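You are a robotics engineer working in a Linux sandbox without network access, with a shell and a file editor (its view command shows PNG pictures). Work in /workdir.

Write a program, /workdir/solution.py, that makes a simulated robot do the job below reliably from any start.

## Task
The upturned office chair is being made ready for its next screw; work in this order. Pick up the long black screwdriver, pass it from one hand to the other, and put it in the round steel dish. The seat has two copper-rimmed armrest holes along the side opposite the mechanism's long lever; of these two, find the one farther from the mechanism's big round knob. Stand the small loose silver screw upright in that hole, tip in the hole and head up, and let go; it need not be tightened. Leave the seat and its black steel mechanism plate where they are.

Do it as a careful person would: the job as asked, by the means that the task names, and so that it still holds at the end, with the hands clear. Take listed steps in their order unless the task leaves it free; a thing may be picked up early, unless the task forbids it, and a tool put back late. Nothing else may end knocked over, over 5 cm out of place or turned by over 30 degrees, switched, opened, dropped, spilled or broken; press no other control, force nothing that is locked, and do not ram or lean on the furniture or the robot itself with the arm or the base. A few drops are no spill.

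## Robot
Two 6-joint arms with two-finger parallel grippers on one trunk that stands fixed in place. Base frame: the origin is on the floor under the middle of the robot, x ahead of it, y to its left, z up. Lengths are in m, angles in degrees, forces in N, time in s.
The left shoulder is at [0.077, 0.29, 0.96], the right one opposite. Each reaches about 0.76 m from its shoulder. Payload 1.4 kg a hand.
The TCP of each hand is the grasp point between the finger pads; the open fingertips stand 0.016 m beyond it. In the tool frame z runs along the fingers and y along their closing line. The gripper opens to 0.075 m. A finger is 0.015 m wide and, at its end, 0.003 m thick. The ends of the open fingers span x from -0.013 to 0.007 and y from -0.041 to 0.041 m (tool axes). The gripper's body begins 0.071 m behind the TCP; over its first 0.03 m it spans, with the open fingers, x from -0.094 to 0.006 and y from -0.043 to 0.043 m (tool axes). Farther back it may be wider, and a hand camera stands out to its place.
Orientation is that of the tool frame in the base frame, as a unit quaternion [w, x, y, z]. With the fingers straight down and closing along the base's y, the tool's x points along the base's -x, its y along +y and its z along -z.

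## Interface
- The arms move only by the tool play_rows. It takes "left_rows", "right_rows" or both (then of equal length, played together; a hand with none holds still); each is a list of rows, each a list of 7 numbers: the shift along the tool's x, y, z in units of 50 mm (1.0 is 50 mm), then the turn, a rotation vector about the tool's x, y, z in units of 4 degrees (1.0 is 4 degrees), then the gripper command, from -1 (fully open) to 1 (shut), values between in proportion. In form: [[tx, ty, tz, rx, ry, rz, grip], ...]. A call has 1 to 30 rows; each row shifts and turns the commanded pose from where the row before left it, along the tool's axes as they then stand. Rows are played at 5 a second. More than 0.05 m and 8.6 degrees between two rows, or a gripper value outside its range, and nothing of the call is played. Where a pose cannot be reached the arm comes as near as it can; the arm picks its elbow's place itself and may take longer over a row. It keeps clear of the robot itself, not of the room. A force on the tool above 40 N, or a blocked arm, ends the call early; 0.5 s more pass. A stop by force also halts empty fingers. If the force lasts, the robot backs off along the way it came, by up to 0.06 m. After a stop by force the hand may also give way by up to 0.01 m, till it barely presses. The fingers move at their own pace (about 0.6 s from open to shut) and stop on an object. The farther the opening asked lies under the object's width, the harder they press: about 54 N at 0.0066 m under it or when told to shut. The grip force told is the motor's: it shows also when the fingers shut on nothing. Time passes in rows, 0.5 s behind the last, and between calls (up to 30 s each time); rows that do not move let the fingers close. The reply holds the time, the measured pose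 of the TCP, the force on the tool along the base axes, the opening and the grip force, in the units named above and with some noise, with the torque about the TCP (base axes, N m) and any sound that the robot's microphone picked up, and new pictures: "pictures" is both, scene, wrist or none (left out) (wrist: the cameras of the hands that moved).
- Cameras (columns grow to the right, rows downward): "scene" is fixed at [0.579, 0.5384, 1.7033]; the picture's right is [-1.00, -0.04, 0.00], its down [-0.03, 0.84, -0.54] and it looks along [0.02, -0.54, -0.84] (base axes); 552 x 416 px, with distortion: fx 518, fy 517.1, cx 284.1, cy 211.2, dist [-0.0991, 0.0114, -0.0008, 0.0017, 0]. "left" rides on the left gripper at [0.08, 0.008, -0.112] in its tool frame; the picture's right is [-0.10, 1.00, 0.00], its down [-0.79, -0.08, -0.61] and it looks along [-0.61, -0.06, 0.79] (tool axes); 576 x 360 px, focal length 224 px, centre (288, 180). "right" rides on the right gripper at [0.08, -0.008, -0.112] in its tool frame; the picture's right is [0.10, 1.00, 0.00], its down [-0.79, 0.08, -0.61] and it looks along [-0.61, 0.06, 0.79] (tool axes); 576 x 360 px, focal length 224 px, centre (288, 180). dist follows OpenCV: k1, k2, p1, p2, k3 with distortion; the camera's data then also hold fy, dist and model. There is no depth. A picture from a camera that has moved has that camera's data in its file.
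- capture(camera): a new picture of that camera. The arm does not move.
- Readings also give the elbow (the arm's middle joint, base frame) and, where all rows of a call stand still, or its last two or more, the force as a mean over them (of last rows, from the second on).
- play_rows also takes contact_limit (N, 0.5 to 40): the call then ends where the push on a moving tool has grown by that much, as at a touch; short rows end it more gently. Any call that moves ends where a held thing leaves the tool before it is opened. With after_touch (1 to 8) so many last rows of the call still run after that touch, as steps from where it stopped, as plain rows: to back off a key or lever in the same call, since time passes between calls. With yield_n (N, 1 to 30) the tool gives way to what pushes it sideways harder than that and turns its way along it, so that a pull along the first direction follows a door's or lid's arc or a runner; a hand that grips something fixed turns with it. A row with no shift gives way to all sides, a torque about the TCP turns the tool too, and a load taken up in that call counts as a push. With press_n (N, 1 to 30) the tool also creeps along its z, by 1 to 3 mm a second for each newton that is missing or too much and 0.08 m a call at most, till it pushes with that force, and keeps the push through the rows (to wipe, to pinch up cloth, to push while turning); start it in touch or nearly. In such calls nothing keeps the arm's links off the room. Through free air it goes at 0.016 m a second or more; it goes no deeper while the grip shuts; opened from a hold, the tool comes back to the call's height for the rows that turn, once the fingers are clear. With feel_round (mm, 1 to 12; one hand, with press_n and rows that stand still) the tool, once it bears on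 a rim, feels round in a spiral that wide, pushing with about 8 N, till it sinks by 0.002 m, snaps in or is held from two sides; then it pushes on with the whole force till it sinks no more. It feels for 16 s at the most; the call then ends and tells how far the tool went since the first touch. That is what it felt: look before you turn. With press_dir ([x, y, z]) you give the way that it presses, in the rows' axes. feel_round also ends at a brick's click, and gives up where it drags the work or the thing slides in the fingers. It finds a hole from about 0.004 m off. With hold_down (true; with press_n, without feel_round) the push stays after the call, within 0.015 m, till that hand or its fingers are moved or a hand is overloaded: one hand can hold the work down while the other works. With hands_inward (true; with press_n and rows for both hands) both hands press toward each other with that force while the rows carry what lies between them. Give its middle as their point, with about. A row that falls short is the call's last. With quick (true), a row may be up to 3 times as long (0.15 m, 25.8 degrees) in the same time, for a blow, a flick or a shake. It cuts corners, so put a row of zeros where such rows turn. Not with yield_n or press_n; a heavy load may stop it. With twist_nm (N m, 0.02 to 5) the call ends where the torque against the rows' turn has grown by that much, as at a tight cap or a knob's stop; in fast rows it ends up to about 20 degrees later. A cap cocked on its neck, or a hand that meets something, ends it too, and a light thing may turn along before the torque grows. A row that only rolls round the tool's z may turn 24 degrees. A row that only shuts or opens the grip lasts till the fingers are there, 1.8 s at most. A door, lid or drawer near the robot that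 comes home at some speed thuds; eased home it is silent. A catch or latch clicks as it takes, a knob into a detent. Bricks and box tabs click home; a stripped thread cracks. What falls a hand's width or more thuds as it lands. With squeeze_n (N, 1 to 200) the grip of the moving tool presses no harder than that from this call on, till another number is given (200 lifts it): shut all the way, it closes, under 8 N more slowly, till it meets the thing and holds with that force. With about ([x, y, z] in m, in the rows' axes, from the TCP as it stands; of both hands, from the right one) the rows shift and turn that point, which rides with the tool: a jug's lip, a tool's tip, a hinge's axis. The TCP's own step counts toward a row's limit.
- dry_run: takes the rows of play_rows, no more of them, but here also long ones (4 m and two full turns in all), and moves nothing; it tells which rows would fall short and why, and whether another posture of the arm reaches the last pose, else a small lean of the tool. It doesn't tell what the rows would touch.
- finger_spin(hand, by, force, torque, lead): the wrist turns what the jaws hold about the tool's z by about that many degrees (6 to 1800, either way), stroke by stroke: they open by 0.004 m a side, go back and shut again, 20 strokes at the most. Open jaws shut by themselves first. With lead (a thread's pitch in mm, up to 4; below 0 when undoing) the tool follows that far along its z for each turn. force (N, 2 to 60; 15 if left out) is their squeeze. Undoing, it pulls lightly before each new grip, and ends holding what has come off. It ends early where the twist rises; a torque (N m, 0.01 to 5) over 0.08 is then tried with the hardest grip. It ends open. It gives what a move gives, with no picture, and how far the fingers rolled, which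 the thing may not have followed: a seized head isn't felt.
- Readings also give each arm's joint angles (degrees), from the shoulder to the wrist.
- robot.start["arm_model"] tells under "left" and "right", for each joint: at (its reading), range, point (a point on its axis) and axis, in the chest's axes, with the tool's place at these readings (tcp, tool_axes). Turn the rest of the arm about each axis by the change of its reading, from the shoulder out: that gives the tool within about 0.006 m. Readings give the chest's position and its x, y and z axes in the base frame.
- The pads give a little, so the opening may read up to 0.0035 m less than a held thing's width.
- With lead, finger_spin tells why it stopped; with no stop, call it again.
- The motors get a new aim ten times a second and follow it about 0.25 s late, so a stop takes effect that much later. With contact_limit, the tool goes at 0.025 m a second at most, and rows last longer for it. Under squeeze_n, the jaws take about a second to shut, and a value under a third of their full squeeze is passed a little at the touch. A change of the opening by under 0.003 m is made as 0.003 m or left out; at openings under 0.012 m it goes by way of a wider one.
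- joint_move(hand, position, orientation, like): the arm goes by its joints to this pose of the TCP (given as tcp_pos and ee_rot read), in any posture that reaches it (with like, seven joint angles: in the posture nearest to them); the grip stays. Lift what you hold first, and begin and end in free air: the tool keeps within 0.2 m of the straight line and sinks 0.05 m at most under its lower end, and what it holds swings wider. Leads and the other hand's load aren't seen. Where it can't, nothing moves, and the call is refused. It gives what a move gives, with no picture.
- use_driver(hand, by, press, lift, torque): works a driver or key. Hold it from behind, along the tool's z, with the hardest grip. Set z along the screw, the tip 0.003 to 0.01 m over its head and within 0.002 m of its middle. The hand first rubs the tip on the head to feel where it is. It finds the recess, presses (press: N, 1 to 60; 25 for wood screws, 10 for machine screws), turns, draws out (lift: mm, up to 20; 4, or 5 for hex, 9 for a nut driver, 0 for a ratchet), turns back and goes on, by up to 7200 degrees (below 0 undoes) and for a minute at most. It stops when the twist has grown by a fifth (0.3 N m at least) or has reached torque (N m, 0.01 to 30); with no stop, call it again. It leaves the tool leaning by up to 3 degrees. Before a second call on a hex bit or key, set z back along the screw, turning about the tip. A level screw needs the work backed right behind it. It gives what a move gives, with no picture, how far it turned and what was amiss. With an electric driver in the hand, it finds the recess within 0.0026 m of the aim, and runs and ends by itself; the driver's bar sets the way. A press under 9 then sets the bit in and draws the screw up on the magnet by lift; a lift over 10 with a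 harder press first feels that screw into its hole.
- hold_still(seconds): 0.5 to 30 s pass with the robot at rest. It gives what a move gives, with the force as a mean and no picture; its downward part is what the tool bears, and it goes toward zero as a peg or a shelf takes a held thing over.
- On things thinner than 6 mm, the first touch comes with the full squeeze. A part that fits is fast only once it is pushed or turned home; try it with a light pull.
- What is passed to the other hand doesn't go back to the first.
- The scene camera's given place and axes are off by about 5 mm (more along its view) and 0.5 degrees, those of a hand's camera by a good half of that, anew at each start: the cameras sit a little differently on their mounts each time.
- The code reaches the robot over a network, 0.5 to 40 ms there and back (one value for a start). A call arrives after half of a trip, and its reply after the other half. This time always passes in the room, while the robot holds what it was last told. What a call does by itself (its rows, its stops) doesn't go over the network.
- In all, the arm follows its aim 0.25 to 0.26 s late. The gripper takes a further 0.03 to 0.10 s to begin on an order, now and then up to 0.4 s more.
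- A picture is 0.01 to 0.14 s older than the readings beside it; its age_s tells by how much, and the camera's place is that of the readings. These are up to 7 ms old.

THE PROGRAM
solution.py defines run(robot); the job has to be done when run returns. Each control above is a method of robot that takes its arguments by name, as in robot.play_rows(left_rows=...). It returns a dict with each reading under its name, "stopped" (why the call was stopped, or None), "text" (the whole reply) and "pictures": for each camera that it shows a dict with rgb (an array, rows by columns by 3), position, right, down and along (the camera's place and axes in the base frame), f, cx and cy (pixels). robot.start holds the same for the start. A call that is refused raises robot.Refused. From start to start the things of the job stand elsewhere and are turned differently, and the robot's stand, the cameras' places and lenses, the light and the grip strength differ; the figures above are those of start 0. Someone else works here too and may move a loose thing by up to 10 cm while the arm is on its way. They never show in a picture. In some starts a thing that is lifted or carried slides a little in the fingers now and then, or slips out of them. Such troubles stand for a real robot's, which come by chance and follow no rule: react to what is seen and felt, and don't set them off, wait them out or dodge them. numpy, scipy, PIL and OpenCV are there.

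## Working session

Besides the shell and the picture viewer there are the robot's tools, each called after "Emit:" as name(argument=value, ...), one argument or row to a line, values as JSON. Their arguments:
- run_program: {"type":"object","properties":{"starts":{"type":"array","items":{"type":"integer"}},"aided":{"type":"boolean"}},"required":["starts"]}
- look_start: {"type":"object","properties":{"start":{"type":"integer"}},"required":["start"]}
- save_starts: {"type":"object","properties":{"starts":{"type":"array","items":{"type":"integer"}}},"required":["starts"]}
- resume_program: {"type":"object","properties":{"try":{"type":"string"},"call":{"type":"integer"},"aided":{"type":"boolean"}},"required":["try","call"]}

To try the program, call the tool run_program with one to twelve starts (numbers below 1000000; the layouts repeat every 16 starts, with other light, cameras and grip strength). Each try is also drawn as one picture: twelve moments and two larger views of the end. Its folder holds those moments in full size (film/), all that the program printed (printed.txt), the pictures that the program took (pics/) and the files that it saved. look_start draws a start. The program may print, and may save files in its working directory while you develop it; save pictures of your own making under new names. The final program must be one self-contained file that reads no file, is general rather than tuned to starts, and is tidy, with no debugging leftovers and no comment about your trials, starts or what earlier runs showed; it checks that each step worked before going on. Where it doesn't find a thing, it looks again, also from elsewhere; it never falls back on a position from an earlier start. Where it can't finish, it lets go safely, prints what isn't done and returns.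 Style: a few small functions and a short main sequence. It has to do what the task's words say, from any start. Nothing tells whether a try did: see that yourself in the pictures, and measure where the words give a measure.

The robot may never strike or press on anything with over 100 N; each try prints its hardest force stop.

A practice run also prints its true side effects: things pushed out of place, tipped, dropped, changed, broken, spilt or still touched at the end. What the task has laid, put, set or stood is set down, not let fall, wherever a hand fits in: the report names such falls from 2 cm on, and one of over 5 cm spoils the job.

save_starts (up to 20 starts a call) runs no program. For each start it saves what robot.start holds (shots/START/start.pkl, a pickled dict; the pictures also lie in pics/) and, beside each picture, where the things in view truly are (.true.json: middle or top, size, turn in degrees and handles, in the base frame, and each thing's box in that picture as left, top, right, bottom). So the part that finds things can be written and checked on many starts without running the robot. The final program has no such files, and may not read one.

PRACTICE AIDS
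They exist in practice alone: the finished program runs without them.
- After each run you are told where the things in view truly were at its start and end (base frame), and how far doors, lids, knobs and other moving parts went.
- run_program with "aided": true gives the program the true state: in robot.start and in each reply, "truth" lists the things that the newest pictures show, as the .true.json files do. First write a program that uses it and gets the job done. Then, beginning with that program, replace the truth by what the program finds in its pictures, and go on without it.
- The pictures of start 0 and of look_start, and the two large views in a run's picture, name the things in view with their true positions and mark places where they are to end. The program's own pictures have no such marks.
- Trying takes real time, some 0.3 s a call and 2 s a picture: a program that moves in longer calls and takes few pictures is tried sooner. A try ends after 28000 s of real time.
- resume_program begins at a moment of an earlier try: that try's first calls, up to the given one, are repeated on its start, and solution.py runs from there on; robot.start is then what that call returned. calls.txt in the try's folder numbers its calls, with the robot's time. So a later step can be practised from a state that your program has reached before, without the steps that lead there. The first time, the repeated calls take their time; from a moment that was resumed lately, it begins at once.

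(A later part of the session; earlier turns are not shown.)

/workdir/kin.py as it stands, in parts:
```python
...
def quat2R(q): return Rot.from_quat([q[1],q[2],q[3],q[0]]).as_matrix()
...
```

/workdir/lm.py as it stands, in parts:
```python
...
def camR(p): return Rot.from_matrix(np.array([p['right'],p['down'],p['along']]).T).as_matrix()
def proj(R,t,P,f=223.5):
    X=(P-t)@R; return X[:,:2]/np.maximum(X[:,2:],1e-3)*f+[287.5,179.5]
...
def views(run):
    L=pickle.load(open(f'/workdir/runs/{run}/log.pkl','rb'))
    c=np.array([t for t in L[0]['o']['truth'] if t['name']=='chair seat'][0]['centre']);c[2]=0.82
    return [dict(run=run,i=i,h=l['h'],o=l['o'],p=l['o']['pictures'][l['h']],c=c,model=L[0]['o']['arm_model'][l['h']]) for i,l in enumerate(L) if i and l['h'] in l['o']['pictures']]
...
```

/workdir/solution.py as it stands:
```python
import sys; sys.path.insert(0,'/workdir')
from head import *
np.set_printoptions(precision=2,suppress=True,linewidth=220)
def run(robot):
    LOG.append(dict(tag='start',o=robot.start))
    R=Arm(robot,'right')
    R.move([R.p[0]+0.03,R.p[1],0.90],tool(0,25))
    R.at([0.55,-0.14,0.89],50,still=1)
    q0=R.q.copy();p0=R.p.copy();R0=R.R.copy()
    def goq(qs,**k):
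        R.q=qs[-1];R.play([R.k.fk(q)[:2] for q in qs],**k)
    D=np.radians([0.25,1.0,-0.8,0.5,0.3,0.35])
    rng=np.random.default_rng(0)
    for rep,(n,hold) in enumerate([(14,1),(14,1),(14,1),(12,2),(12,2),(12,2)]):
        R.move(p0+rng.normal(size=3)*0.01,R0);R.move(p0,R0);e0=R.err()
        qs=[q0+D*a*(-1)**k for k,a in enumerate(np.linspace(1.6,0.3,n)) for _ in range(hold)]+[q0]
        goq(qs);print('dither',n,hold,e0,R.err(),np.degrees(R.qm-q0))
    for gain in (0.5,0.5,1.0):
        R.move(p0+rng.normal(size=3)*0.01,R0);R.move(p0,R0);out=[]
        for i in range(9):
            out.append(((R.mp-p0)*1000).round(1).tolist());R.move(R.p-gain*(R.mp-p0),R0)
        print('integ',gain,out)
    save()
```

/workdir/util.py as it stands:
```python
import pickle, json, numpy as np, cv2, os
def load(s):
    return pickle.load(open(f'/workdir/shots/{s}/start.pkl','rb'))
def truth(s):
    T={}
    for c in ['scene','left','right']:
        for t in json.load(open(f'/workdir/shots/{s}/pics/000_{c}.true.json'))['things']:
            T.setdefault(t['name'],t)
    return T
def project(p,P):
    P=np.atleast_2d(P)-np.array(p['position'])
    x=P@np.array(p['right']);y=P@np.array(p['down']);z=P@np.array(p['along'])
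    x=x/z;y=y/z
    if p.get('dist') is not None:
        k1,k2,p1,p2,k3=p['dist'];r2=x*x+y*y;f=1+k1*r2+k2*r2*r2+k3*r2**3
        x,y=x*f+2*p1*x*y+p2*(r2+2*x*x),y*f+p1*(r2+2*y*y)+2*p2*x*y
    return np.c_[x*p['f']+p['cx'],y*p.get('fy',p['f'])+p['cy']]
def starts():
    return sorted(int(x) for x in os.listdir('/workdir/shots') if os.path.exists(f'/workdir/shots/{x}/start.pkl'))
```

Emit:
run_program(
  starts=[11],
  aided=true,
)

```text
start 11: the program ran to its end; ended at 66 s after 53 calls; force stops 0; side effects: none; picture: runs/006_start11/film.png
truly, at the start (base frame, m): black screwdriver middle [0.601, -0.18, 0.831], turned -84.0 degrees; screw dish middle [0.66, 0.135, 0.772], turned -105.0 degrees; loose screw middle [0.695, -0.012, 0.83], turned -51.0 degrees; chair seat middle [0.743, -0.23, 0.788], turned -90.0 degrees; chair mechanism middle [0.736, -0.219, 0.84], turned -90.0 degrees; castor socket middle [0.388, -0.166, 1.229], turned to -0.0 degrees (shut 0.0, open 360.0)
truly, at the end (base frame, m): black screwdriver middle [0.601, -0.18, 0.831], turned -84.0 degrees; screw dish middle [0.66, 0.135, 0.772], turned -105.0 degrees; loose screw middle [0.695, -0.012, 0.83], turned -51.0 degrees; leverless-side knobless-end armrest nut middle [0.549, -0.132, 0.819], turned -90.0 degrees; chair seat middle [0.743, -0.23, 0.788], turned -90.0 degrees; chair mechanism middle [0.736, -0.219, 0.84], turned -90.0 degrees; leverless-side knobless-end plate screw middle [0.661, -0.114, 0.824], turned 90.0 degrees; tilt housing middle [0.735, -0.238, 0.877], turned to -0.0 degrees (shut 0.0, open 12.0); leverless-side knob-end plate screw middle [0.661, -0.324, 0.824], turned 90.0 degrees; tilt tension knob middle [0.733, -0.297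, 0.912], turned to 720.0 degrees (shut 0.0, open 1800.0); tilt lock middle [0.786, -0.212, 0.852], slid to 0.0 (shut 0.0, open 0.012); lever-side knobless-end plate screw middle [0.811, -0.114, 0.818], turned -91.0 degrees; gas lift middle [0.733, -0.211, 1.113], slid to 0.07 (shut 0.0, open 0.1); castor socket middle [0.388, -0.166, 1.229], turned to -0.0 degrees (shut 0.0, open 360.0); star base middle [0.733, -0.211, 1.192], turned to 40.0 degrees (shut 0.0, open 360.0); height lever middle [0.957, -0.238, 0.852], turned to -0.0 degrees (shut 0.0, open 7.0)
truly, parts that move: castor socket turns from 0 (shut) to 360 (open) degrees: -0 at the start, -0 to -0 on the way, -0 at the end; tilt housing turns from 0 (shut) to 12 (open) degrees: -0 at the start, -0 to -0 on the way, -0 at the end; tilt tension knob turns from 0 (shut) to 1800 (open) degrees: 720 at the start, 720 to 720 on the way, 720 at the end; tilt lock slides from 0 (shut) to 12 (open) mm: 0 at the start, 0 to 0 on the way, 0 at the end; gas lift slides from 0 (shut) to 100 (open) mm: 70 at the start, 70 to 70 on the way, 70 at the end; star base turns from 0 (shut) to 360 (open) degrees: 40 at the start, 40 to 40 on the way, 40 at the end; height lever turns from 0 (shut) to 7 (open) degrees: -0 at the start, -0 to -0 on the way, -0 at the end; castor socket turns from 0 (shut) to 360 (open) degrees: -0 at the start, -0 to -0 on the way, -0 at the end
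dither 14 1 [0.3 0.6 6.9] [ 0.2 -0.4 -1.7] [-0.09  0.25 -0.06 -0.01 -0.13  0.04]
dither 14 1 [-1.3 -1.5 -3.1] [-1.6 -1.1 -3.3] [-0.13  0.17  0.23  0.13 -0.19  0.05]
dither 14 1 [ 2.5  2.1 -5.2] [-1.4  0.  -2. ] [ 0.06  0.06  0.22  0.02  0.03 -0.01]
dither 12 2 [-2.6 -0.6  4.9] [-1.5  0.  -1.1] [-0.02 -0.12  0.38 -0.15 -0.23  0.01]
dither 12 2 [-0.4  1.9  3.2] [-1.9 -0.8 -2.8] [-0.07 -0.01  0.53 -0.24 -0.17 -0.04]
dither 12 2 [-1.8 -0.6  0.6] [-2.1  0.2 -2.5] [ 0.06  0.02  0.34  0.02 -0.09  0.05]
integ 0.5 [[0.2, 3.7, -3.2], [1.2, -0.3, -3.2], [1.3, -0.1, -1.5], [1.0, 0.1, -0.4], [1.0, 0.1, -0.4], [0.0, -0.1, 0.3], [0.1, -0.3, 0.1], [-0.7, -0.4, -0.2], [-0.7, -0.4, -0.2]]
integ 0.5 [[-1.9, -2.8, -7.1], [-2.7, -0.6, -7.3], [0.0, 0.3, -2.5], [-0.4, 0.2, -2.5], [-0.2, 0.0, -1.1], [-0.2, 0.5, -0.7], [0.7, 0.7, 0.6], [0.9, 0.7, 1.9], [1.0, 0.2, 2.0]]
integ 1.0 [[-0.2, 0.4, -7.5], [-2.5, -0.7, -3.0], [0.1, 0.4, 1.6], [0.4, 0.0, 1.8], [0.5, -0.7, 1.6], [0.3, 0.9, 1.8], [1.0, 0.3, 2.0], [0.7, 0.4, 1.0], [-1.3, -0.5, -2.0]]
```

```bash
cd /workdir; cat > t_fing.py <<'E'
from lm import *
from scipy.optimize import minimize
# mean fingertip pixel over starts, by ECC alignment to one clean picture
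V=views('003_start11')
out=[]
for h,ref in [('right',V[9]),('left',V[21])]:
    g0=np.log(ref['p']['rgb'].astype(np.float32).mean(2)+20)
    tips={'right':[(226,152),(343,162)],'left':[(226,160),(345,150)]}[h]
    sh=[]
    for s in starts():
        g=np.log(load(s)['pictures'][h]['rgb'].astype(np.float32).mean(2)+20);r=[]
        for u,v in tips:
            t=g0[v-6:v+20,u-12:u+14];m=cv2.matchTemplate(g[v-21:v+35,u-27:u+29],t,cv2.TM_CCOEFF_NORMED)
            m=cv2.resize(m,None,fx=8,fy=8,interpolation=cv2.INTER_CUBIC);y,x=np.unravel_index(m.argmax(),m.shape);r+=[(x+.5)/8-.5-15,(y+.5)/8-.5-15,m.max()]
        sh.append(r)
    sh=np.array(sh);ok=(sh[:,2]>0.8)&(sh[:,5]>0.8);mu=sh[ok].mean(0);print(h,ok.sum(),mu.round(2),sh[ok].std(0).round(2))
    o=ref['o'];R=quat2R(o[h+'_ee_rot']);t=R.T@(ref['p']['position']-np.array(o[h+'_tcp_pos']));Rc=R.T@camR(ref['p']);print(t.round(4),Rc.round(4).tolist())
    for k,sg in enumerate([-1,1]):
        # pad plane picture: x right, z up
        xs=np.arange(-0.04,0.02,0.00015);zs=np.arange(0.025,-0.05,-0.00015);X,Z=np.meshgrid(xs,zs)
        uv=(proj(Rc,t,np.c_[X.ravel(),np.full(X.size,sg*0.0375),Z.ravel()])-mu[3*k:3*k+2]).astype(np.float32)
        im=cv2.remap((255*(ref['p']['rgb']/255.)**0.6).astype(np.uint8),uv[:,0].reshape(X.shape),uv[:,1].reshape(X.shape),cv2.INTER_CUBIC)
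        for x in np.arange(-0.04,0.02,0.01): cv2.line(im,(int((x+0.04)/0.00015),0),(int((x+0.04)/0.00015),500),(255,0,0) if abs(x)<1e-6 else (0,160,255),1)
        for z in np.arange(-0.04,0.025,0.01): cv2.line(im,(0,int((0.025-z)/0.00015)),(400,int((0.025-z)/0.00015)),(255,0,0) if abs(z)<1e-6 else (0,160,255),1)
        out.append(im)
        g=cv2.resize(g0[tips[k][1]-10:tips[k][1]+40,tips[k][0]-35:tips[k][0]+35],None,fx=8,fy=8,interpolation=cv2.INTER_CUBIC)
        m=(g<np.log((np.exp(g.min())+np.exp(g[:40].mean()))/2+5)).astype(np.uint8)
        c=max(cv2.findContours(m,cv2.RETR_EXTERNAL,cv2.CHAIN_APPROX_NONE)[0],key=cv2.contourArea)
        po=(cv2.approxPolyDP(c,3,True)[:,0]+0.5)/8-0.5+[tips[k][0]-35,tips[k][1]-10]+mu[3*k:3*k+2]
        D=np.c_[(po-[287.5,179.5])/223.5,np.ones(len(po))]@Rc.T
        P=t+D*((-0.002-t[0])/D[:,:1]);print(' ',sg,(P[:,1:]*1000).round(1).tolist())
cv2.imwrite('viz/a.png',np.hstack(out)[:,:,::-1])
E
python3 t_fing.py
```

```text
right 13 [ 4.52 -1.11  0.89 -0.29 -3.31  0.84] [3.25 5.72 0.05 2.26 4.06 0.02]
[ 0.0797 -0.0081 -0.1114] [[0.0949, -0.7877, -0.6087], [0.9955, 0.0743, 0.059], [-0.0013, -0.6115, 0.7912]]
  -1 [[-40.5, 25.8], [-42.4, 27.2], [-43.6, 26.7], [-49.2, -2.4], [-50.3, -6.1], [-52.8, -11.0], [-49.7, -20.7], [-33.0, -18.9], [-33.9, -9.9], [-34.9, -4.1], [-34.9, -1.9], [-36.1, 4.8], [-36.2, 8.3]]
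  1 [[42.0, 39.1], [40.3, 31.8], [43.0, 30.5], [43.1, 28.7], [42.1, 25.8], [40.7, 23.6], [36.4, 12.2], [29.9, -18.7], [51.5, -16.5], [53.8, -9.5], [50.7, -2.3], [46.8, 21.7], [45.4, 26.7], [45.7, 29.5], [47.4, 31.9], [47.9, 34.8], [49.8, 40.4]]
left 27 [ 2.16 -0.14  0.85  0.29 -0.28  0.95] [3.17 3.04 0.03 4.01 3.22 0.02]
[ 0.0802  0.0067 -0.1112] [[-0.0986, -0.7875, -0.6083], [0.9951, -0.0776, -0.0608], [0.0007, -0.6113, 0.7914]]
  -1 [[-43.7, 27.3], [-45.7, 28.5], [-46.5, 27.6], [-48.8, 13.6], [-50.6, 6.8], [-54.1, 7.8], [-65.1, 8.7], [-64.5, 6.9], [-52.8, 5.3], [-51.1, 4.0], [-51.0, 2.7], [-52.1, -2.1], [-57.4, -13.5], [-56.5, -16.1], [-31.5, -18.7], [-37.9, 11.6], [-40.3, 17.4], [-42.5, 25.1]]
  1 [[39.9, 28.3], [35.8, 12.0], [32.0, -17.3], [48.4, -19.2], [51.9, -8.1], [50.0, -4.3], [48.1, 1.5], [45.9, 14.7], [44.5, 19.5], [42.8, 29.1], [41.4, 29.7]]
```

View /workdir/viz/a.png

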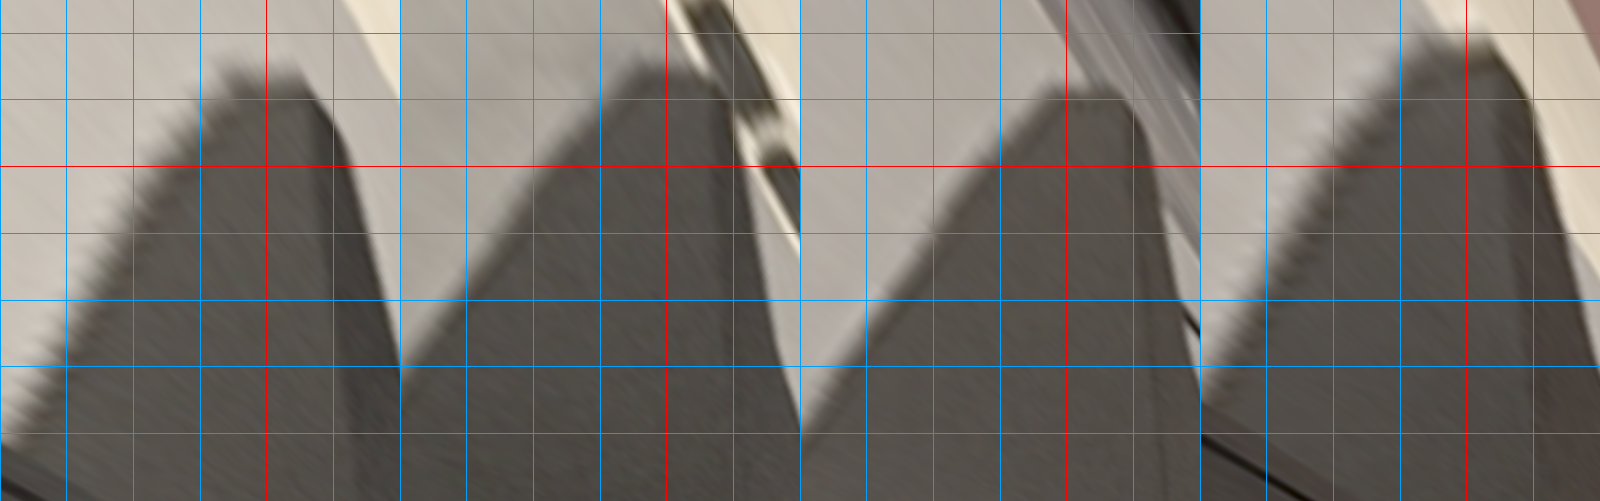

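```bash
cd /workdir; ls; ls src runs; cat build.py; cat src/a_base.py src/b_parts.py
```

```text
__pycache__
ba.py
ba0.pkl
ba1.pkl
ba2.pkl
ba2.py
ba3.py
build.py
head.py
kin.py
lm.py
mont.py
pics
runs
shots
sol.py
solution.py
src
start0
t_chair.py
t_fing.py
util.py
viz
runs:
002_start0
003_start11
003_start4
005_start11
006_start11

src:
a_base.py
b_parts.py
c_view.py
d_find.py
import glob,re,sys
s=''.join(open(f).read() for f in sorted(glob.glob('/workdir/src/*.py')))
open('/workdir/sol.py','w').write(s)
if 'final' in sys.argv:
    open('/workdir/solution.py','w').write(''.join(l for l in s.splitlines(True) if '# DEV' not in l))
"""Upturned office chair: screwdriver into the dish by way of both hands, screw into its armrest hole.

The arms' readings are some degrees off, so every hand picture is matched against the marks on
the seat (copper rims, staples, plate screws) and the arm's calibration is updated from it.
Lengths are in metres; drawings of parts are given in millimetres.
"""
import cv2
import numpy as np
from scipy import ndimage
from scipy.spatial.transform import Rotation

MM = 0.001
UP = np.array([0.0, 0.0, 1.0])


class Failed(Exception):
    """A step could not be done."""


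# ---------------------------------------------------------------- geometry

def rot(vector):
    return Rotation.from_rotvec(vector).as_matrix()


def rotvec(matrix):
    return Rotation.from_matrix(matrix).as_rotvec()


def unit(v):
    return v / np.linalg.norm(v, axis=-1, keepdims=True)


def level(angle):
    """Level unit vector(s) at this heading (radians)."""
    return np.stack([np.cos(angle), np.sin(angle), np.zeros_like(angle)], -1)


def heading_of(v):
    return np.arctan2(v[1], v[0])


def tool_axes(heading, tilt):
    """Fingers leaning from straight down toward the heading, closing line level, camera below."""
    return rot(UP * heading) @ rot([0, -tilt, 0]) @ np.diag([-1.0, 1.0, -1.0])


def ring(radius, z=0.0, n=16):
    return radius * level(np.arange(n) * 2 * np.pi / n) + UP * z


def grid(*axes):
    return np.stack(np.meshgrid(*axes, indexing="ij"), -1).reshape(-1, len(axes))


def span(half, step):
    return np.arange(-round(half / step), round(half / step) + 1) * step


# ---------------------------------------------------------------- the parts

SEAT_Z = 0.82  # height of the seat's upturned underside on the bench

# The chair's own frame: origin in the middle of the seat's underside, x toward the lever.
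HOLES = MM * np.array([[-193, 98, 0], [-193.5, -29, 0], [188, 97, 0], [187, -32, 0]])
RIMS = [  # outline of the copper round each hole
    [[13.6, 2.5], [8.4, 5.7], [-3, 9.3], [-7.4, 3.8], [-8.5, 0], [-8.1, -4.5], [-5.1, -6.8],
     [1.1, -8.3], [7.4, -4.7], [12.4, -0.5]],
    [[10.6, 0.6], [6.8, 5], [2.8, 8.4], [-0.4, 9.7], [-7.2, 5.2], [-8.4, -5.6], [-2.2, -7.9],
     [7.5, -5.7], [10.3, -1.6]],
    ring(11, n=8)[:, :2], ring(8, n=8)[:, :2]]
PLATE_SCREWS = MM * np.array([[-82, 116, 11], [-82, -94, 11], [68, 116, 5], [68, -94, 5]])
STAPLES = MM * np.array([  # both ends
    [-204.4, 95.6, -206, 85.2], [-221.6, 53.2, -213.2, 46.8], [-219.6, -38.8, -212.8, -46.4],
    [-219.6, -116.4, -213.6, -125.2], [-223.2, 144.8, -214.4, 139.2],
    [-206.4, 204.4, -210.4, 194.8], [-135.2, 238.4, -146, 236.8], [-101.2, 248.8, -106, 239.6],
    [-27, 250.4, -36.8, 245.6], [8, 250.4, -3, 249.2], [45, 245.6, 35, 245.2]])
LEVER = MM * np.array([250, -10, 32])
KNOB = MM * np.array([-10, -68, 95])


def chair_marks():
    """Outlines of the small bright things that are fixed to the seat."""
    marks = [hole + MM * np.c_[rim, np.zeros(len(rim))] for hole, rim in zip(HOLES, RIMS)]
    marks += [head + MM * np.r_[ring(6.3, -2), ring(4, 2.5)] for head in PLATE_SCREWS]
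    for x0, y0, x1, y1 in STAPLES:
        ends = np.array([[x0, y0, 0], [x1, y1, 0]])
        marks.append(np.concatenate([ends + p for p in MM * np.r_[ring(0.6, 0, 4), [UP * 0.6]]]))
    return marks


class Chair:
    def __init__(self, x, y, yaw):
        self.origin, self.axes = np.array([x, y, SEAT_Z]), rot(UP * yaw)
        self.marks = [self.world(mark) for mark in chair_marks()]

    def world(self, points):
        return np.asarray(points) @ self.axes.T + self.origin

    def local(self, points):
        return (points - self.origin) @ self.axes

    def target_hole(self):
        """Index of the hole that is opposite the lever and the farther one from the knob."""
        opposite = [i for i, hole in enumerate(HOLES) if hole @ LEVER < 0]
        return max(opposite, key=lambda i: np.linalg.norm(HOLES[i] - KNOB))
```

```bash
cd /workdir; cat src/c_view.py src/d_find.py; cat kin.py head.py util.py
```

```text
# ---------------------------------------------------------------- pictures

class View:
    """A picture with its camera. The pose can be corrected by a twist about a pivot."""

    def __init__(self, picture, pivot=None):
        self.rgb = picture["rgb"].astype(np.float32)
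        self.gray = np.log(cv2.GaussianBlur(self.rgb.mean(2), (0, 0), 0.6) + 20)
        self.focal = np.array([picture["f"], picture.get("fy", picture["f"])])
        self.centre = np.array([picture["cx"], picture["cy"]]) - 0.5
        self.dist = picture.get("dist")
        self.told_pos = np.array(picture["position"], float)
        self.told_axes = rot(rotvec(np.array([picture[k] for k in ("right", "down", "along")]).T))
        self.pivot = self.told_pos if pivot is None else pivot
        self.hidden = np.zeros(self.gray.shape, np.uint8)
        self.correct(np.zeros(6))

    def correct(self, twist):
        turn = rot(twist[:3])
        self.twist, self.axes = twist, turn @ self.told_axes
        self.pos = self.pivot + turn @ (self.told_pos - self.pivot) + twist[3:]

    def project(self, points):
        local = (points - self.pos) @ self.axes
        xy = local[..., :2] / np.maximum(local[..., 2:], 1e-3)
        if self.dist is not None:
            k1, k2, p1, p2, k3 = self.dist
            x, y = xy[..., 0], xy[..., 1]
            r2 = np.minimum(x * x + y * y, 1.5)
            k = 1 + r2 * (k1 + r2 * (k2 + r2 * k3))
            xy = np.stack([x * k + 2 * p1 * x * y + p2 * (r2 + 2 * x * x),
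                           y * k + 2 * p2 * x * y + p1 * (r2 + 2 * y * y)], -1)
        return xy * self.focal + self.centre

    def ray(self, pixel):
        xy = (np.asarray(pixel) - self.centre) / self.focal
        for _ in range(0 if self.dist is None else 6):
            xy = xy + (pixel - self.project(self.pos + self.axes @ np.r_[xy, 1])) / self.focal
        return unit(self.axes @ np.r_[xy, 1])

    def at_height(self, pixel, z):
        ray = self.ray(pixel)
        return self.pos + ray * (z - self.pos[2]) / ray[2]

    def sample(self, image, points, outside=np.nan):
        """The image's values at these points of the room."""
        uv = self.project(points)
        where = [uv[..., 1], uv[..., 0]]
        values = ndimage.map_coordinates(image, where, order=1, cval=outside)
        return np.where(ndimage.map_coordinates(self.hidden, where, order=0), outside, values)

    def sees(self, points):
        return np.isfinite(self.sample(self.gray, points))

    def pixel_jacobian(self, points):
        """How the points' pixels change with the twist."""
        twist, before, columns = self.twist, self.project(points), []
        for step in np.eye(6) * 1e-5:
            self.correct(twist + step)
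            columns.append((self.project(points) - before) / 1e-5)
        self.correct(twist)
        return np.stack(columns, -1)


def silhouette(outlines, corner, size, blur=0.8):
    """Soft mask of the convex hulls of some pixel outlines, in a window."""
    fine = np.zeros((size[1] * 4, size[0] * 4), np.uint8)
    for outline in outlines:
        hull = cv2.convexHull(np.int32(((outline - corner + 0.5) * 8 - 0.5).round()))
        finer = np.zeros((size[1] * 8, size[0] * 8), np.uint8)
        cv2.fillConvexPoly(finer, hull, 255)
        fine = np.maximum(fine, cv2.resize(finer, fine.shape[::-1], interpolation=cv2.INTER_AREA))
    mask = cv2.resize(fine.astype(np.float32) / 255, tuple(size), interpolation=cv2.INTER_AREA)
    return cv2.GaussianBlur(mask, (0, 0), blur)


def match(view, parts, reach, least=0.55, image=None):
    """Where a bright shape (convex parts, in the room) shows within `reach` pixels of where it
    is expected: a list of (correlation, shift in pixels), best first."""
    image = view.gray if image is None else image
    outlines = [view.project(part) for part in parts]
    pixels = np.concatenate(outlines)
    corner = np.floor(pixels.min(0)).astype(int) - 4
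    size = np.ceil(pixels.max(0)).astype(int) + 5 - corner
    low = np.maximum(corner - int(reach) - 1, 0)
    high = np.minimum(corner + size + int(reach) + 1, image.shape[::-1])
    if size.max() > 150 or (high - low < size + 2).any():
        return []
    shape = silhouette(outlines, corner, size)
    band = cv2.dilate(np.uint8(shape > 0.3 * shape.max()), np.ones((3, 3)), iterations=3)
    window = np.s_[low[1]:high[1], low[0]:high[0]]
    patch, weight = image[window] - image[window].mean(), band.astype(np.float32)
    shape = (shape - shape[band > 0].mean()) * weight
    total, squares, product, hidden = (
        cv2.matchTemplate(a, b, cv2.TM_CCORR) for a, b in
        [(patch, weight), (patch ** 2, weight), (patch, shape), (np.float32(view.hidden[window]), weight)])
    spread = np.maximum(squares - total ** 2 / band.sum(), 0) + band.sum() * 0.03 ** 2
    score = np.where(hidden > 0.1 * band.sum(), 0, product / np.sqrt(spread * (shape ** 2).sum()))
    peaks = (score == ndimage.maximum_filter(score, 5)) & (score > least)
    found = []
    for y, x in np.argwhere(peaks[1:-1, 1:-1]) + 1:
        fraction = [vertex(*score[y, x - 1:x + 2]), vertex(*score[y - 1:y + 2, x])]
        found.append((score[y, x], low + [x, y] + fraction - corner))
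    return sorted(found, key=lambda peak: -peak[0])[:5]


def vertex(before, peak, after):
    """Offset of the top of the parabola through three samples."""
    return 0.5 * (before - after) / min(before - 2 * peak + after, -1e-9)


def register(view, chair, covariance):
    """Correct the view's pose, uncertain by this covariance, by the chair's marks.
    Returns the twist's new covariance and the number of marks that agree."""
    middles = np.array([mark.mean(0) for mark in chair.marks])
    expected, slopes = view.project(middles), view.pixel_jacobian(middles)
    candidates = []
    for i, mark in enumerate(chair.marks):
        sight = unit(middles[i] - view.pos)
        reach = min(3.5 * np.sqrt(np.trace(slopes[i] @ covariance @ slopes[i].T)) + 3, 70)
        if sight @ view.axes[:, 2] > 0.5 and sight[2] < -0.06:
            sigma = 0.9 if len(HOLES) <= i < len(HOLES) + len(PLATE_SCREWS) else 0.5
            candidates += [(i, score, shift, sigma) for score, shift in match(view, [mark], reach)]
    trials = [agreeing(seed, candidates, slopes, covariance) for seed in candidates]
    merit, chosen = max(trials, key=lambda trial: trial[0], default=(0, []))
    if len(chosen) < 3 or merit < 6:
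        return covariance, 0
    index = [c[0] for c in chosen]
    seen = expected[index] + [c[2] for c in chosen]
    weights = np.repeat([1 / c[3] for c in chosen], 2)
    prior, prior_information = view.twist, np.linalg.inv(covariance)
    for _ in range(4):
        error = (seen - view.project(middles[index])).ravel() * weights
        slope = view.pixel_jacobian(middles[index]).reshape(-1, 6) * weights[:, None]
        information = prior_information + slope.T @ slope
        pull = slope.T @ error + prior_information @ (prior - view.twist)
        view.correct(view.twist + np.linalg.solve(information, pull))
    view.chosen = (index, seen, merit)  # DEV
    return np.linalg.inv(information), len(chosen)


def agreeing(seed, candidates, slopes, covariance):
    """Grow a set of mark sightings that one pose explains, from a seed: (log likelihood, set)."""
    twist, merit, chosen, rest = np.zeros(6), 0.0, [], [seed]
    while rest:
        slope = slopes[[c[0] for c in rest]]
        noise = np.array([(c[3] ** 2 + (0.04 * np.linalg.norm(c[2])) ** 2) for c in rest])
        spread = slope @ covariance @ slope.transpose(0, 2, 1) + noise[:, None, None] * np.eye(2)
        miss = np.array([c[2] for c in rest]) - slope @ twist
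        distance = np.einsum("ni,nij,nj->n", miss, np.linalg.inv(spread), miss)
        gain = 12 * np.array([c[1] for c in rest]) - 3 - 0.5 * (distance + np.log(np.linalg.det(spread)))
        k = int(np.argmax(np.where(distance < 14, gain, -np.inf)))
        if distance[k] >= 14 or (chosen and gain[k] < -1):
            break
        kalman = covariance @ slope[k].T @ np.linalg.inv(spread[k])
        twist, covariance = twist + kalman @ miss[k], covariance - kalman @ slope[k] @ covariance
        merit += gain[k]
        chosen.append(rest[k])
        rest = [c for c in candidates if all(c[0] != other[0] for other in chosen)]
    return merit, chosen


# ---------------------------------------------------------------- finding things

SCENE_COVARIANCE = np.diag([0.01] * 3 + [0.008] * 3) ** 2


def find_chair(picture):
    """Search the scene picture for the pattern of holes and plate screws round a dark mechanism.
    Returns the chair and the twist that makes the scene camera agree with it."""
    view = View(picture, np.array([0.75, -0.2, SEAT_Z]))
    opened = cv2.morphologyEx(view.gray, cv2.MORPH_OPEN, np.ones((13, 13)))
    dark = opened < np.percentile(view.gray, 90) - 0.5
    spots = cv2.GaussianBlur(np.minimum(view.gray - opened, 0.9) * dark, (0, 0), 1.6)
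    step, xs, ys = 0.003, np.arange(0.15, 1.4, 0.003), np.arange(-0.9, 0.6, 0.003)
    plane = grid(xs, ys, [SEAT_Z]).reshape(len(xs), len(ys), 3)
    holes, heads = (np.minimum(view.sample(spots, plane + UP * z, 0), 0.4) for z in (0, 0.008))
    plain = np.minimum(view.sample(spots + 0.3 * ~dark, plane, 0.3), 0.3)
    around = (HOLES[:, None] + ring(0.022, n=4)).reshape(-1, 3)
    guesses, edge = [], 85
    for yaw in np.radians(np.arange(0, 360, 1.5)):
        score = 0
        for layer, points, weight in (holes, HOLES, 1.5), (heads, PLATE_SCREWS, 1), (plain, around, -0.5):
            for i, j, _ in np.int32((points @ rot(UP * yaw).T / step).round()) + edge:
                score = score + weight * layer[i:i + len(xs) - 2 * edge, j:j + len(ys) - 2 * edge]
        i, j = np.unravel_index(score.argmax(), score.shape)
        guesses.append((score[i, j], xs[i + edge], ys[j + edge], yaw))
    best = None
    for _, x, y, yaw in sorted(guesses, reverse=True)[:8]:
        chair = Chair(x, y, yaw)
        view = View(picture, chair.origin)
        count = register(view, chair, SCENE_COVARIANCE)[1]
        if count >= 5 and (best is None or count > best[0]):
            best = count, chair, view.twist
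    return best and best[1:]

import numpy as np
from scipy.spatial.transform import Rotation as Rot
def rot(v): return Rot.from_rotvec(v).as_matrix()
def rv(R): return Rot.from_matrix(R).as_rotvec()
def quat2R(q): return Rot.from_quat([q[1],q[2],q[3],q[0]]).as_matrix()
def R2quat(R):
    q=Rot.from_matrix(R).as_quat(); return [q[3],q[0],q[1],q[2]]
def tool(heading,tilt,roll=0):
    R0=np.diag([-1.,1,-1])
    return rot([0,0,np.radians(heading)])@rot([0,-np.radians(tilt),0])@R0@rot([0,0,np.radians(roll)])
IDX=[0,1,3,4,5,6]
class Kin:
    def __init__(s,m,chest=(0,0,0.96)):
        s.at=np.radians(np.array(m['at'])[IDX]); s.rng=np.radians(np.array(m['range'])[IDX])
        s.pt=np.array(m['point'])[IDX]+chest; s.ax=np.array(m['axis'])[IDX]; s.ax/=np.linalg.norm(s.ax,axis=1)[:,None]
        s.tcp=np.array(m['tcp'])+chest; s.R=Rot.from_matrix(np.array(m['tool_axes']).T).as_matrix()
    def fk(s,q):
        R=np.eye(3);t=np.zeros(3);P=[];A=[]
        Rs=rot(s.ax*(q-s.at)[:,None])
        for i in range(6):
            P.append(R@s.pt[i]+t);A.append(R@s.ax[i])
            t=t+R@(s.pt[i]-Rs[i]@s.pt[i]);R=R@Rs[i]
        return R@s.tcp+t,R@s.R,np.array(P),np.array(A)
    def ik(s,p,R,q=None,n=60):
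        q=s.at.copy() if q is None else q.copy()
        for _ in range(n):
            p0,R0,P,A=s.fk(q)
            e=np.r_[p-p0,0.2*rv(R@R0.T)]
            if np.linalg.norm(e)<1e-5: break
            J=np.vstack([np.cross(A,p0-P).T,0.2*A.T])
            d=J.T@np.linalg.solve(J@J.T+1e-4*np.eye(6),e)
            d*=min(1,0.4/np.abs(d).max())
            q=np.clip(q+d,s.rng[:,0],s.rng[:,1]); q[2]=max(q[2],np.radians(14))
        return q,np.linalg.norm(e)
import pickle, os, sys
sys.path.insert(0,'/workdir')
import numpy as np
from kin import *
np.set_printoptions(precision=4,suppress=True,linewidth=200)
LOG=[]
class Arm:
    def __init__(s,robot,h):
        s.r=robot;s.h=h;s.p=np.array(robot.start[h+'_tcp_pos']);s.R=quat2R(robot.start[h+'_ee_rot']);s.g=-1
        s.k=Kin(robot.start['arm_model'][h]);s.q,_=s.k.ik(s.p,s.R)
    def heading(s,p):
        v=np.array(p)-s.k.pt[0];return np.degrees(np.arctan2(v[1],v[0]))
    def play(s,poses,tag='',**kw):
        rows=[]
        for p,R in poses:
            rows.append([float(x) for x in [*(s.R.T@(p-s.p)/0.05),*(np.degrees(rv(s.R.T@R))/4),s.g]]);s.p,s.R=p,R
        for i in range(0,len(rows),30):
            k=dict(kw)
            if i+30<len(rows): k.pop('pictures',None)
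            o=s.r.play_rows(**{s.h+'_rows':rows[i:i+30]},**k)
        s.o=o;s.mp=np.array(o[s.h+'_tcp_pos']);s.mR=quat2R(o[s.h+'_ee_rot'])
        s.qm,_=s.k.ik(s.mp,s.mR,np.radians(np.array(o[s.h+'_joint angles'])[IDX]))
        LOG.append(dict(tag=tag,h=s.h,p=s.p,R=s.R,o=o))
        if o['stopped']: print('STOP',len(LOG)-1,tag,o['stopped'])
        return o
    def move(s,p=None,R=None,g=None,step=0.03,ang=6,still=0,**kw):
        p=s.p if p is None else np.array(p,float);R=s.R if R is None else R
        s.g=s.g if g is None else g
        q,e=s.k.ik(p,R,s.q)
        if e>1e-3: print('unreachable',p,e);return None
        n=int(max(1,np.ceil(1.2*np.linalg.norm(p-s.p)/step),np.ceil(1.2*np.degrees(np.linalg.norm(rv(s.R.T@R)))/ang)))
        poses=[s.k.fk(s.q+(q-s.q)*i/n)[:2] for i in range(1,n+1)]
        s.q=q
        return s.play(poses+poses[-1:]*still,**kw)
    def at(s,p,tilt,roll=0,dh=0,**kw):
        return s.move(p,tool(s.heading(p)+dh,tilt,roll),**kw)
    def err(s): return np.round((s.mp-s.p)*1000,1)
def save():
    pickle.dump(LOG,open('log.pkl','wb'))
import pickle, json, numpy as np, cv2, os
def load(s):
    return pickle.load(open(f'/workdir/shots/{s}/start.pkl','rb'))
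def truth(s):
    T={}
    for c in ['scene','left','right']:
        for t in json.load(open(f'/workdir/shots/{s}/pics/000_{c}.true.json'))['things']:
            T.setdefault(t['name'],t)
    return T
def project(p,P):
    P=np.atleast_2d(P)-np.array(p['position'])
    x=P@np.array(p['right']);y=P@np.array(p['down']);z=P@np.array(p['along'])
    x=x/z;y=y/z
    if p.get('dist') is not None:
        k1,k2,p1,p2,k3=p['dist'];r2=x*x+y*y;f=1+k1*r2+k2*r2*r2+k3*r2**3
        x,y=x*f+2*p1*x*y+p2*(r2+2*x*x),y*f+p1*(r2+2*y*y)+2*p2*x*y
    return np.c_[x*p['f']+p['cx'],y*p.get('fy',p['f'])+p['cy']]
def starts():
    return sorted(int(x) for x in os.listdir('/workdir/shots') if os.path.exists(f'/workdir/shots/{x}/start.pkl'))
```

View /workdir/start0/pics/000_scene.png

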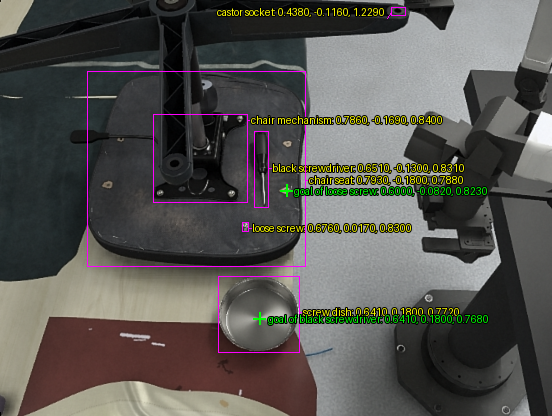

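```bash
cd /workdir; ls runs/003_start4 runs/003_start4/pics | head -80; cat shots/0/pics/000_scene.true.json | head -c 4000; cat mont.py; nproc; free -g
```

```text
runs/003_start4:
calls.txt
film
film.png
log.pkl
pics
printed.txt
solution.py

runs/003_start4/pics:
000_left.json
000_left.png
000_right.json
000_right.png
000_scene.json
000_scene.png
003_right.json
003_right.png
005_right.json
005_right.png
006_right.json
006_right.png
007_right.json
007_right.png
009_right.json
009_right.png
010_right.json
010_right.png
012_right.json
012_right.png
013_right.json
013_right.png
015_right.json
015_right.png
016_right.json
016_right.png
017_right.json
017_right.png
019_right.json
019_right.png
020_right.json
020_right.png
023_left.json
023_left.png
024_left.json
024_left.png
025_left.json
025_left.png
027_left.json
027_left.png
028_left.json
028_left.png
029_left.json
029_left.png
031_left.json
031_left.png
033_left.json
033_left.png
034_left.json
034_left.png
034_scene.json
034_scene.png
{"time_s": 0.0, "things": [{"name": "black screwdriver", "centre": [0.651, -0.13, 0.831], "size": [0.186, 0.03, 0.03], "yaw": -84.0, "tilt": 5, "foot_top_z": [0.808, 0.855], "box": [254, 131, 268, 207]}, {"name": "screw dish", "centre": [0.641, 0.18, 0.772], "size": [0.15, 0.146, 0.042], "yaw": 173.0, "tilt": 1, "foot_top_z": [0.749, 0.794], "box": [218, 276, 299, 352]}, {"name": "loose screw", "centre": [0.676, 0.017, 0.83], "size": [0.013, 0.013, 0.021], "yaw": -132.0, "tilt": 0, "foot_top_z": [0.82, 0.841], "box": [242, 222, 248, 231]}, {"name": "chair seat", "centre": [0.793, -0.18, 0.788], "size": [0.516, 0.459, 0.076], "yaw": -90.0, "tilt": 0, "foot_top_z": [0.75, 0.826], "box": [87, 71, 305, 266]}, {"name": "chair mechanism", "centre": [0.786, -0.169, 0.84], "size": [0.239, 0.178,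 0.039], "yaw": -90.0, "tilt": 0, "foot_top_z": [0.82, 0.859], "box": [153, 114, 247, 202]}, {"name": "castor socket", "centre": [0.438, -0.116, 1.229], "moves": "turns", "axis": [0.0, 0.0, 1.0], "pivot": [0.438, -0.116, 1.24], "now": -0.0, "shut_open": [0.0, 360.0], "box": [391, 7, 405, 15]}]}import sys,cv2,numpy as np
# usage: mont.py out cols scale files...
out,cols,sc=sys.argv[1],int(sys.argv[2]),float(sys.argv[3]);ims=[]
for f in sys.argv[4:]:
    im=cv2.imread(f);im=(255*(im/255.)**0.75).astype(np.uint8)
    c=np.zeros((416,576,3),np.uint8) if any('scene' in g for g in sys.argv[4:]) else np.zeros((360,576,3),np.uint8)
    c[:im.shape[0],:im.shape[1]]=im
    c=cv2.resize(c,None,fx=sc,fy=sc,interpolation=cv2.INTER_CUBIC)
    cv2.putText(c,f.split('/')[-1][:-4],(3,16),0,0.55,(0,255,255),1);ims.append(c)
while len(ims)%cols: ims.append(np.zeros_like(ims[0]))
cv2.imwrite(out,np.vstack([np.hstack(ims[i:i+cols]) for i in range(0,len(ims),cols)]))
2
               total        used        free      shared  buff/cache   available
Mem:               3           0           3           0           0           3
Swap:              0           0           0
```

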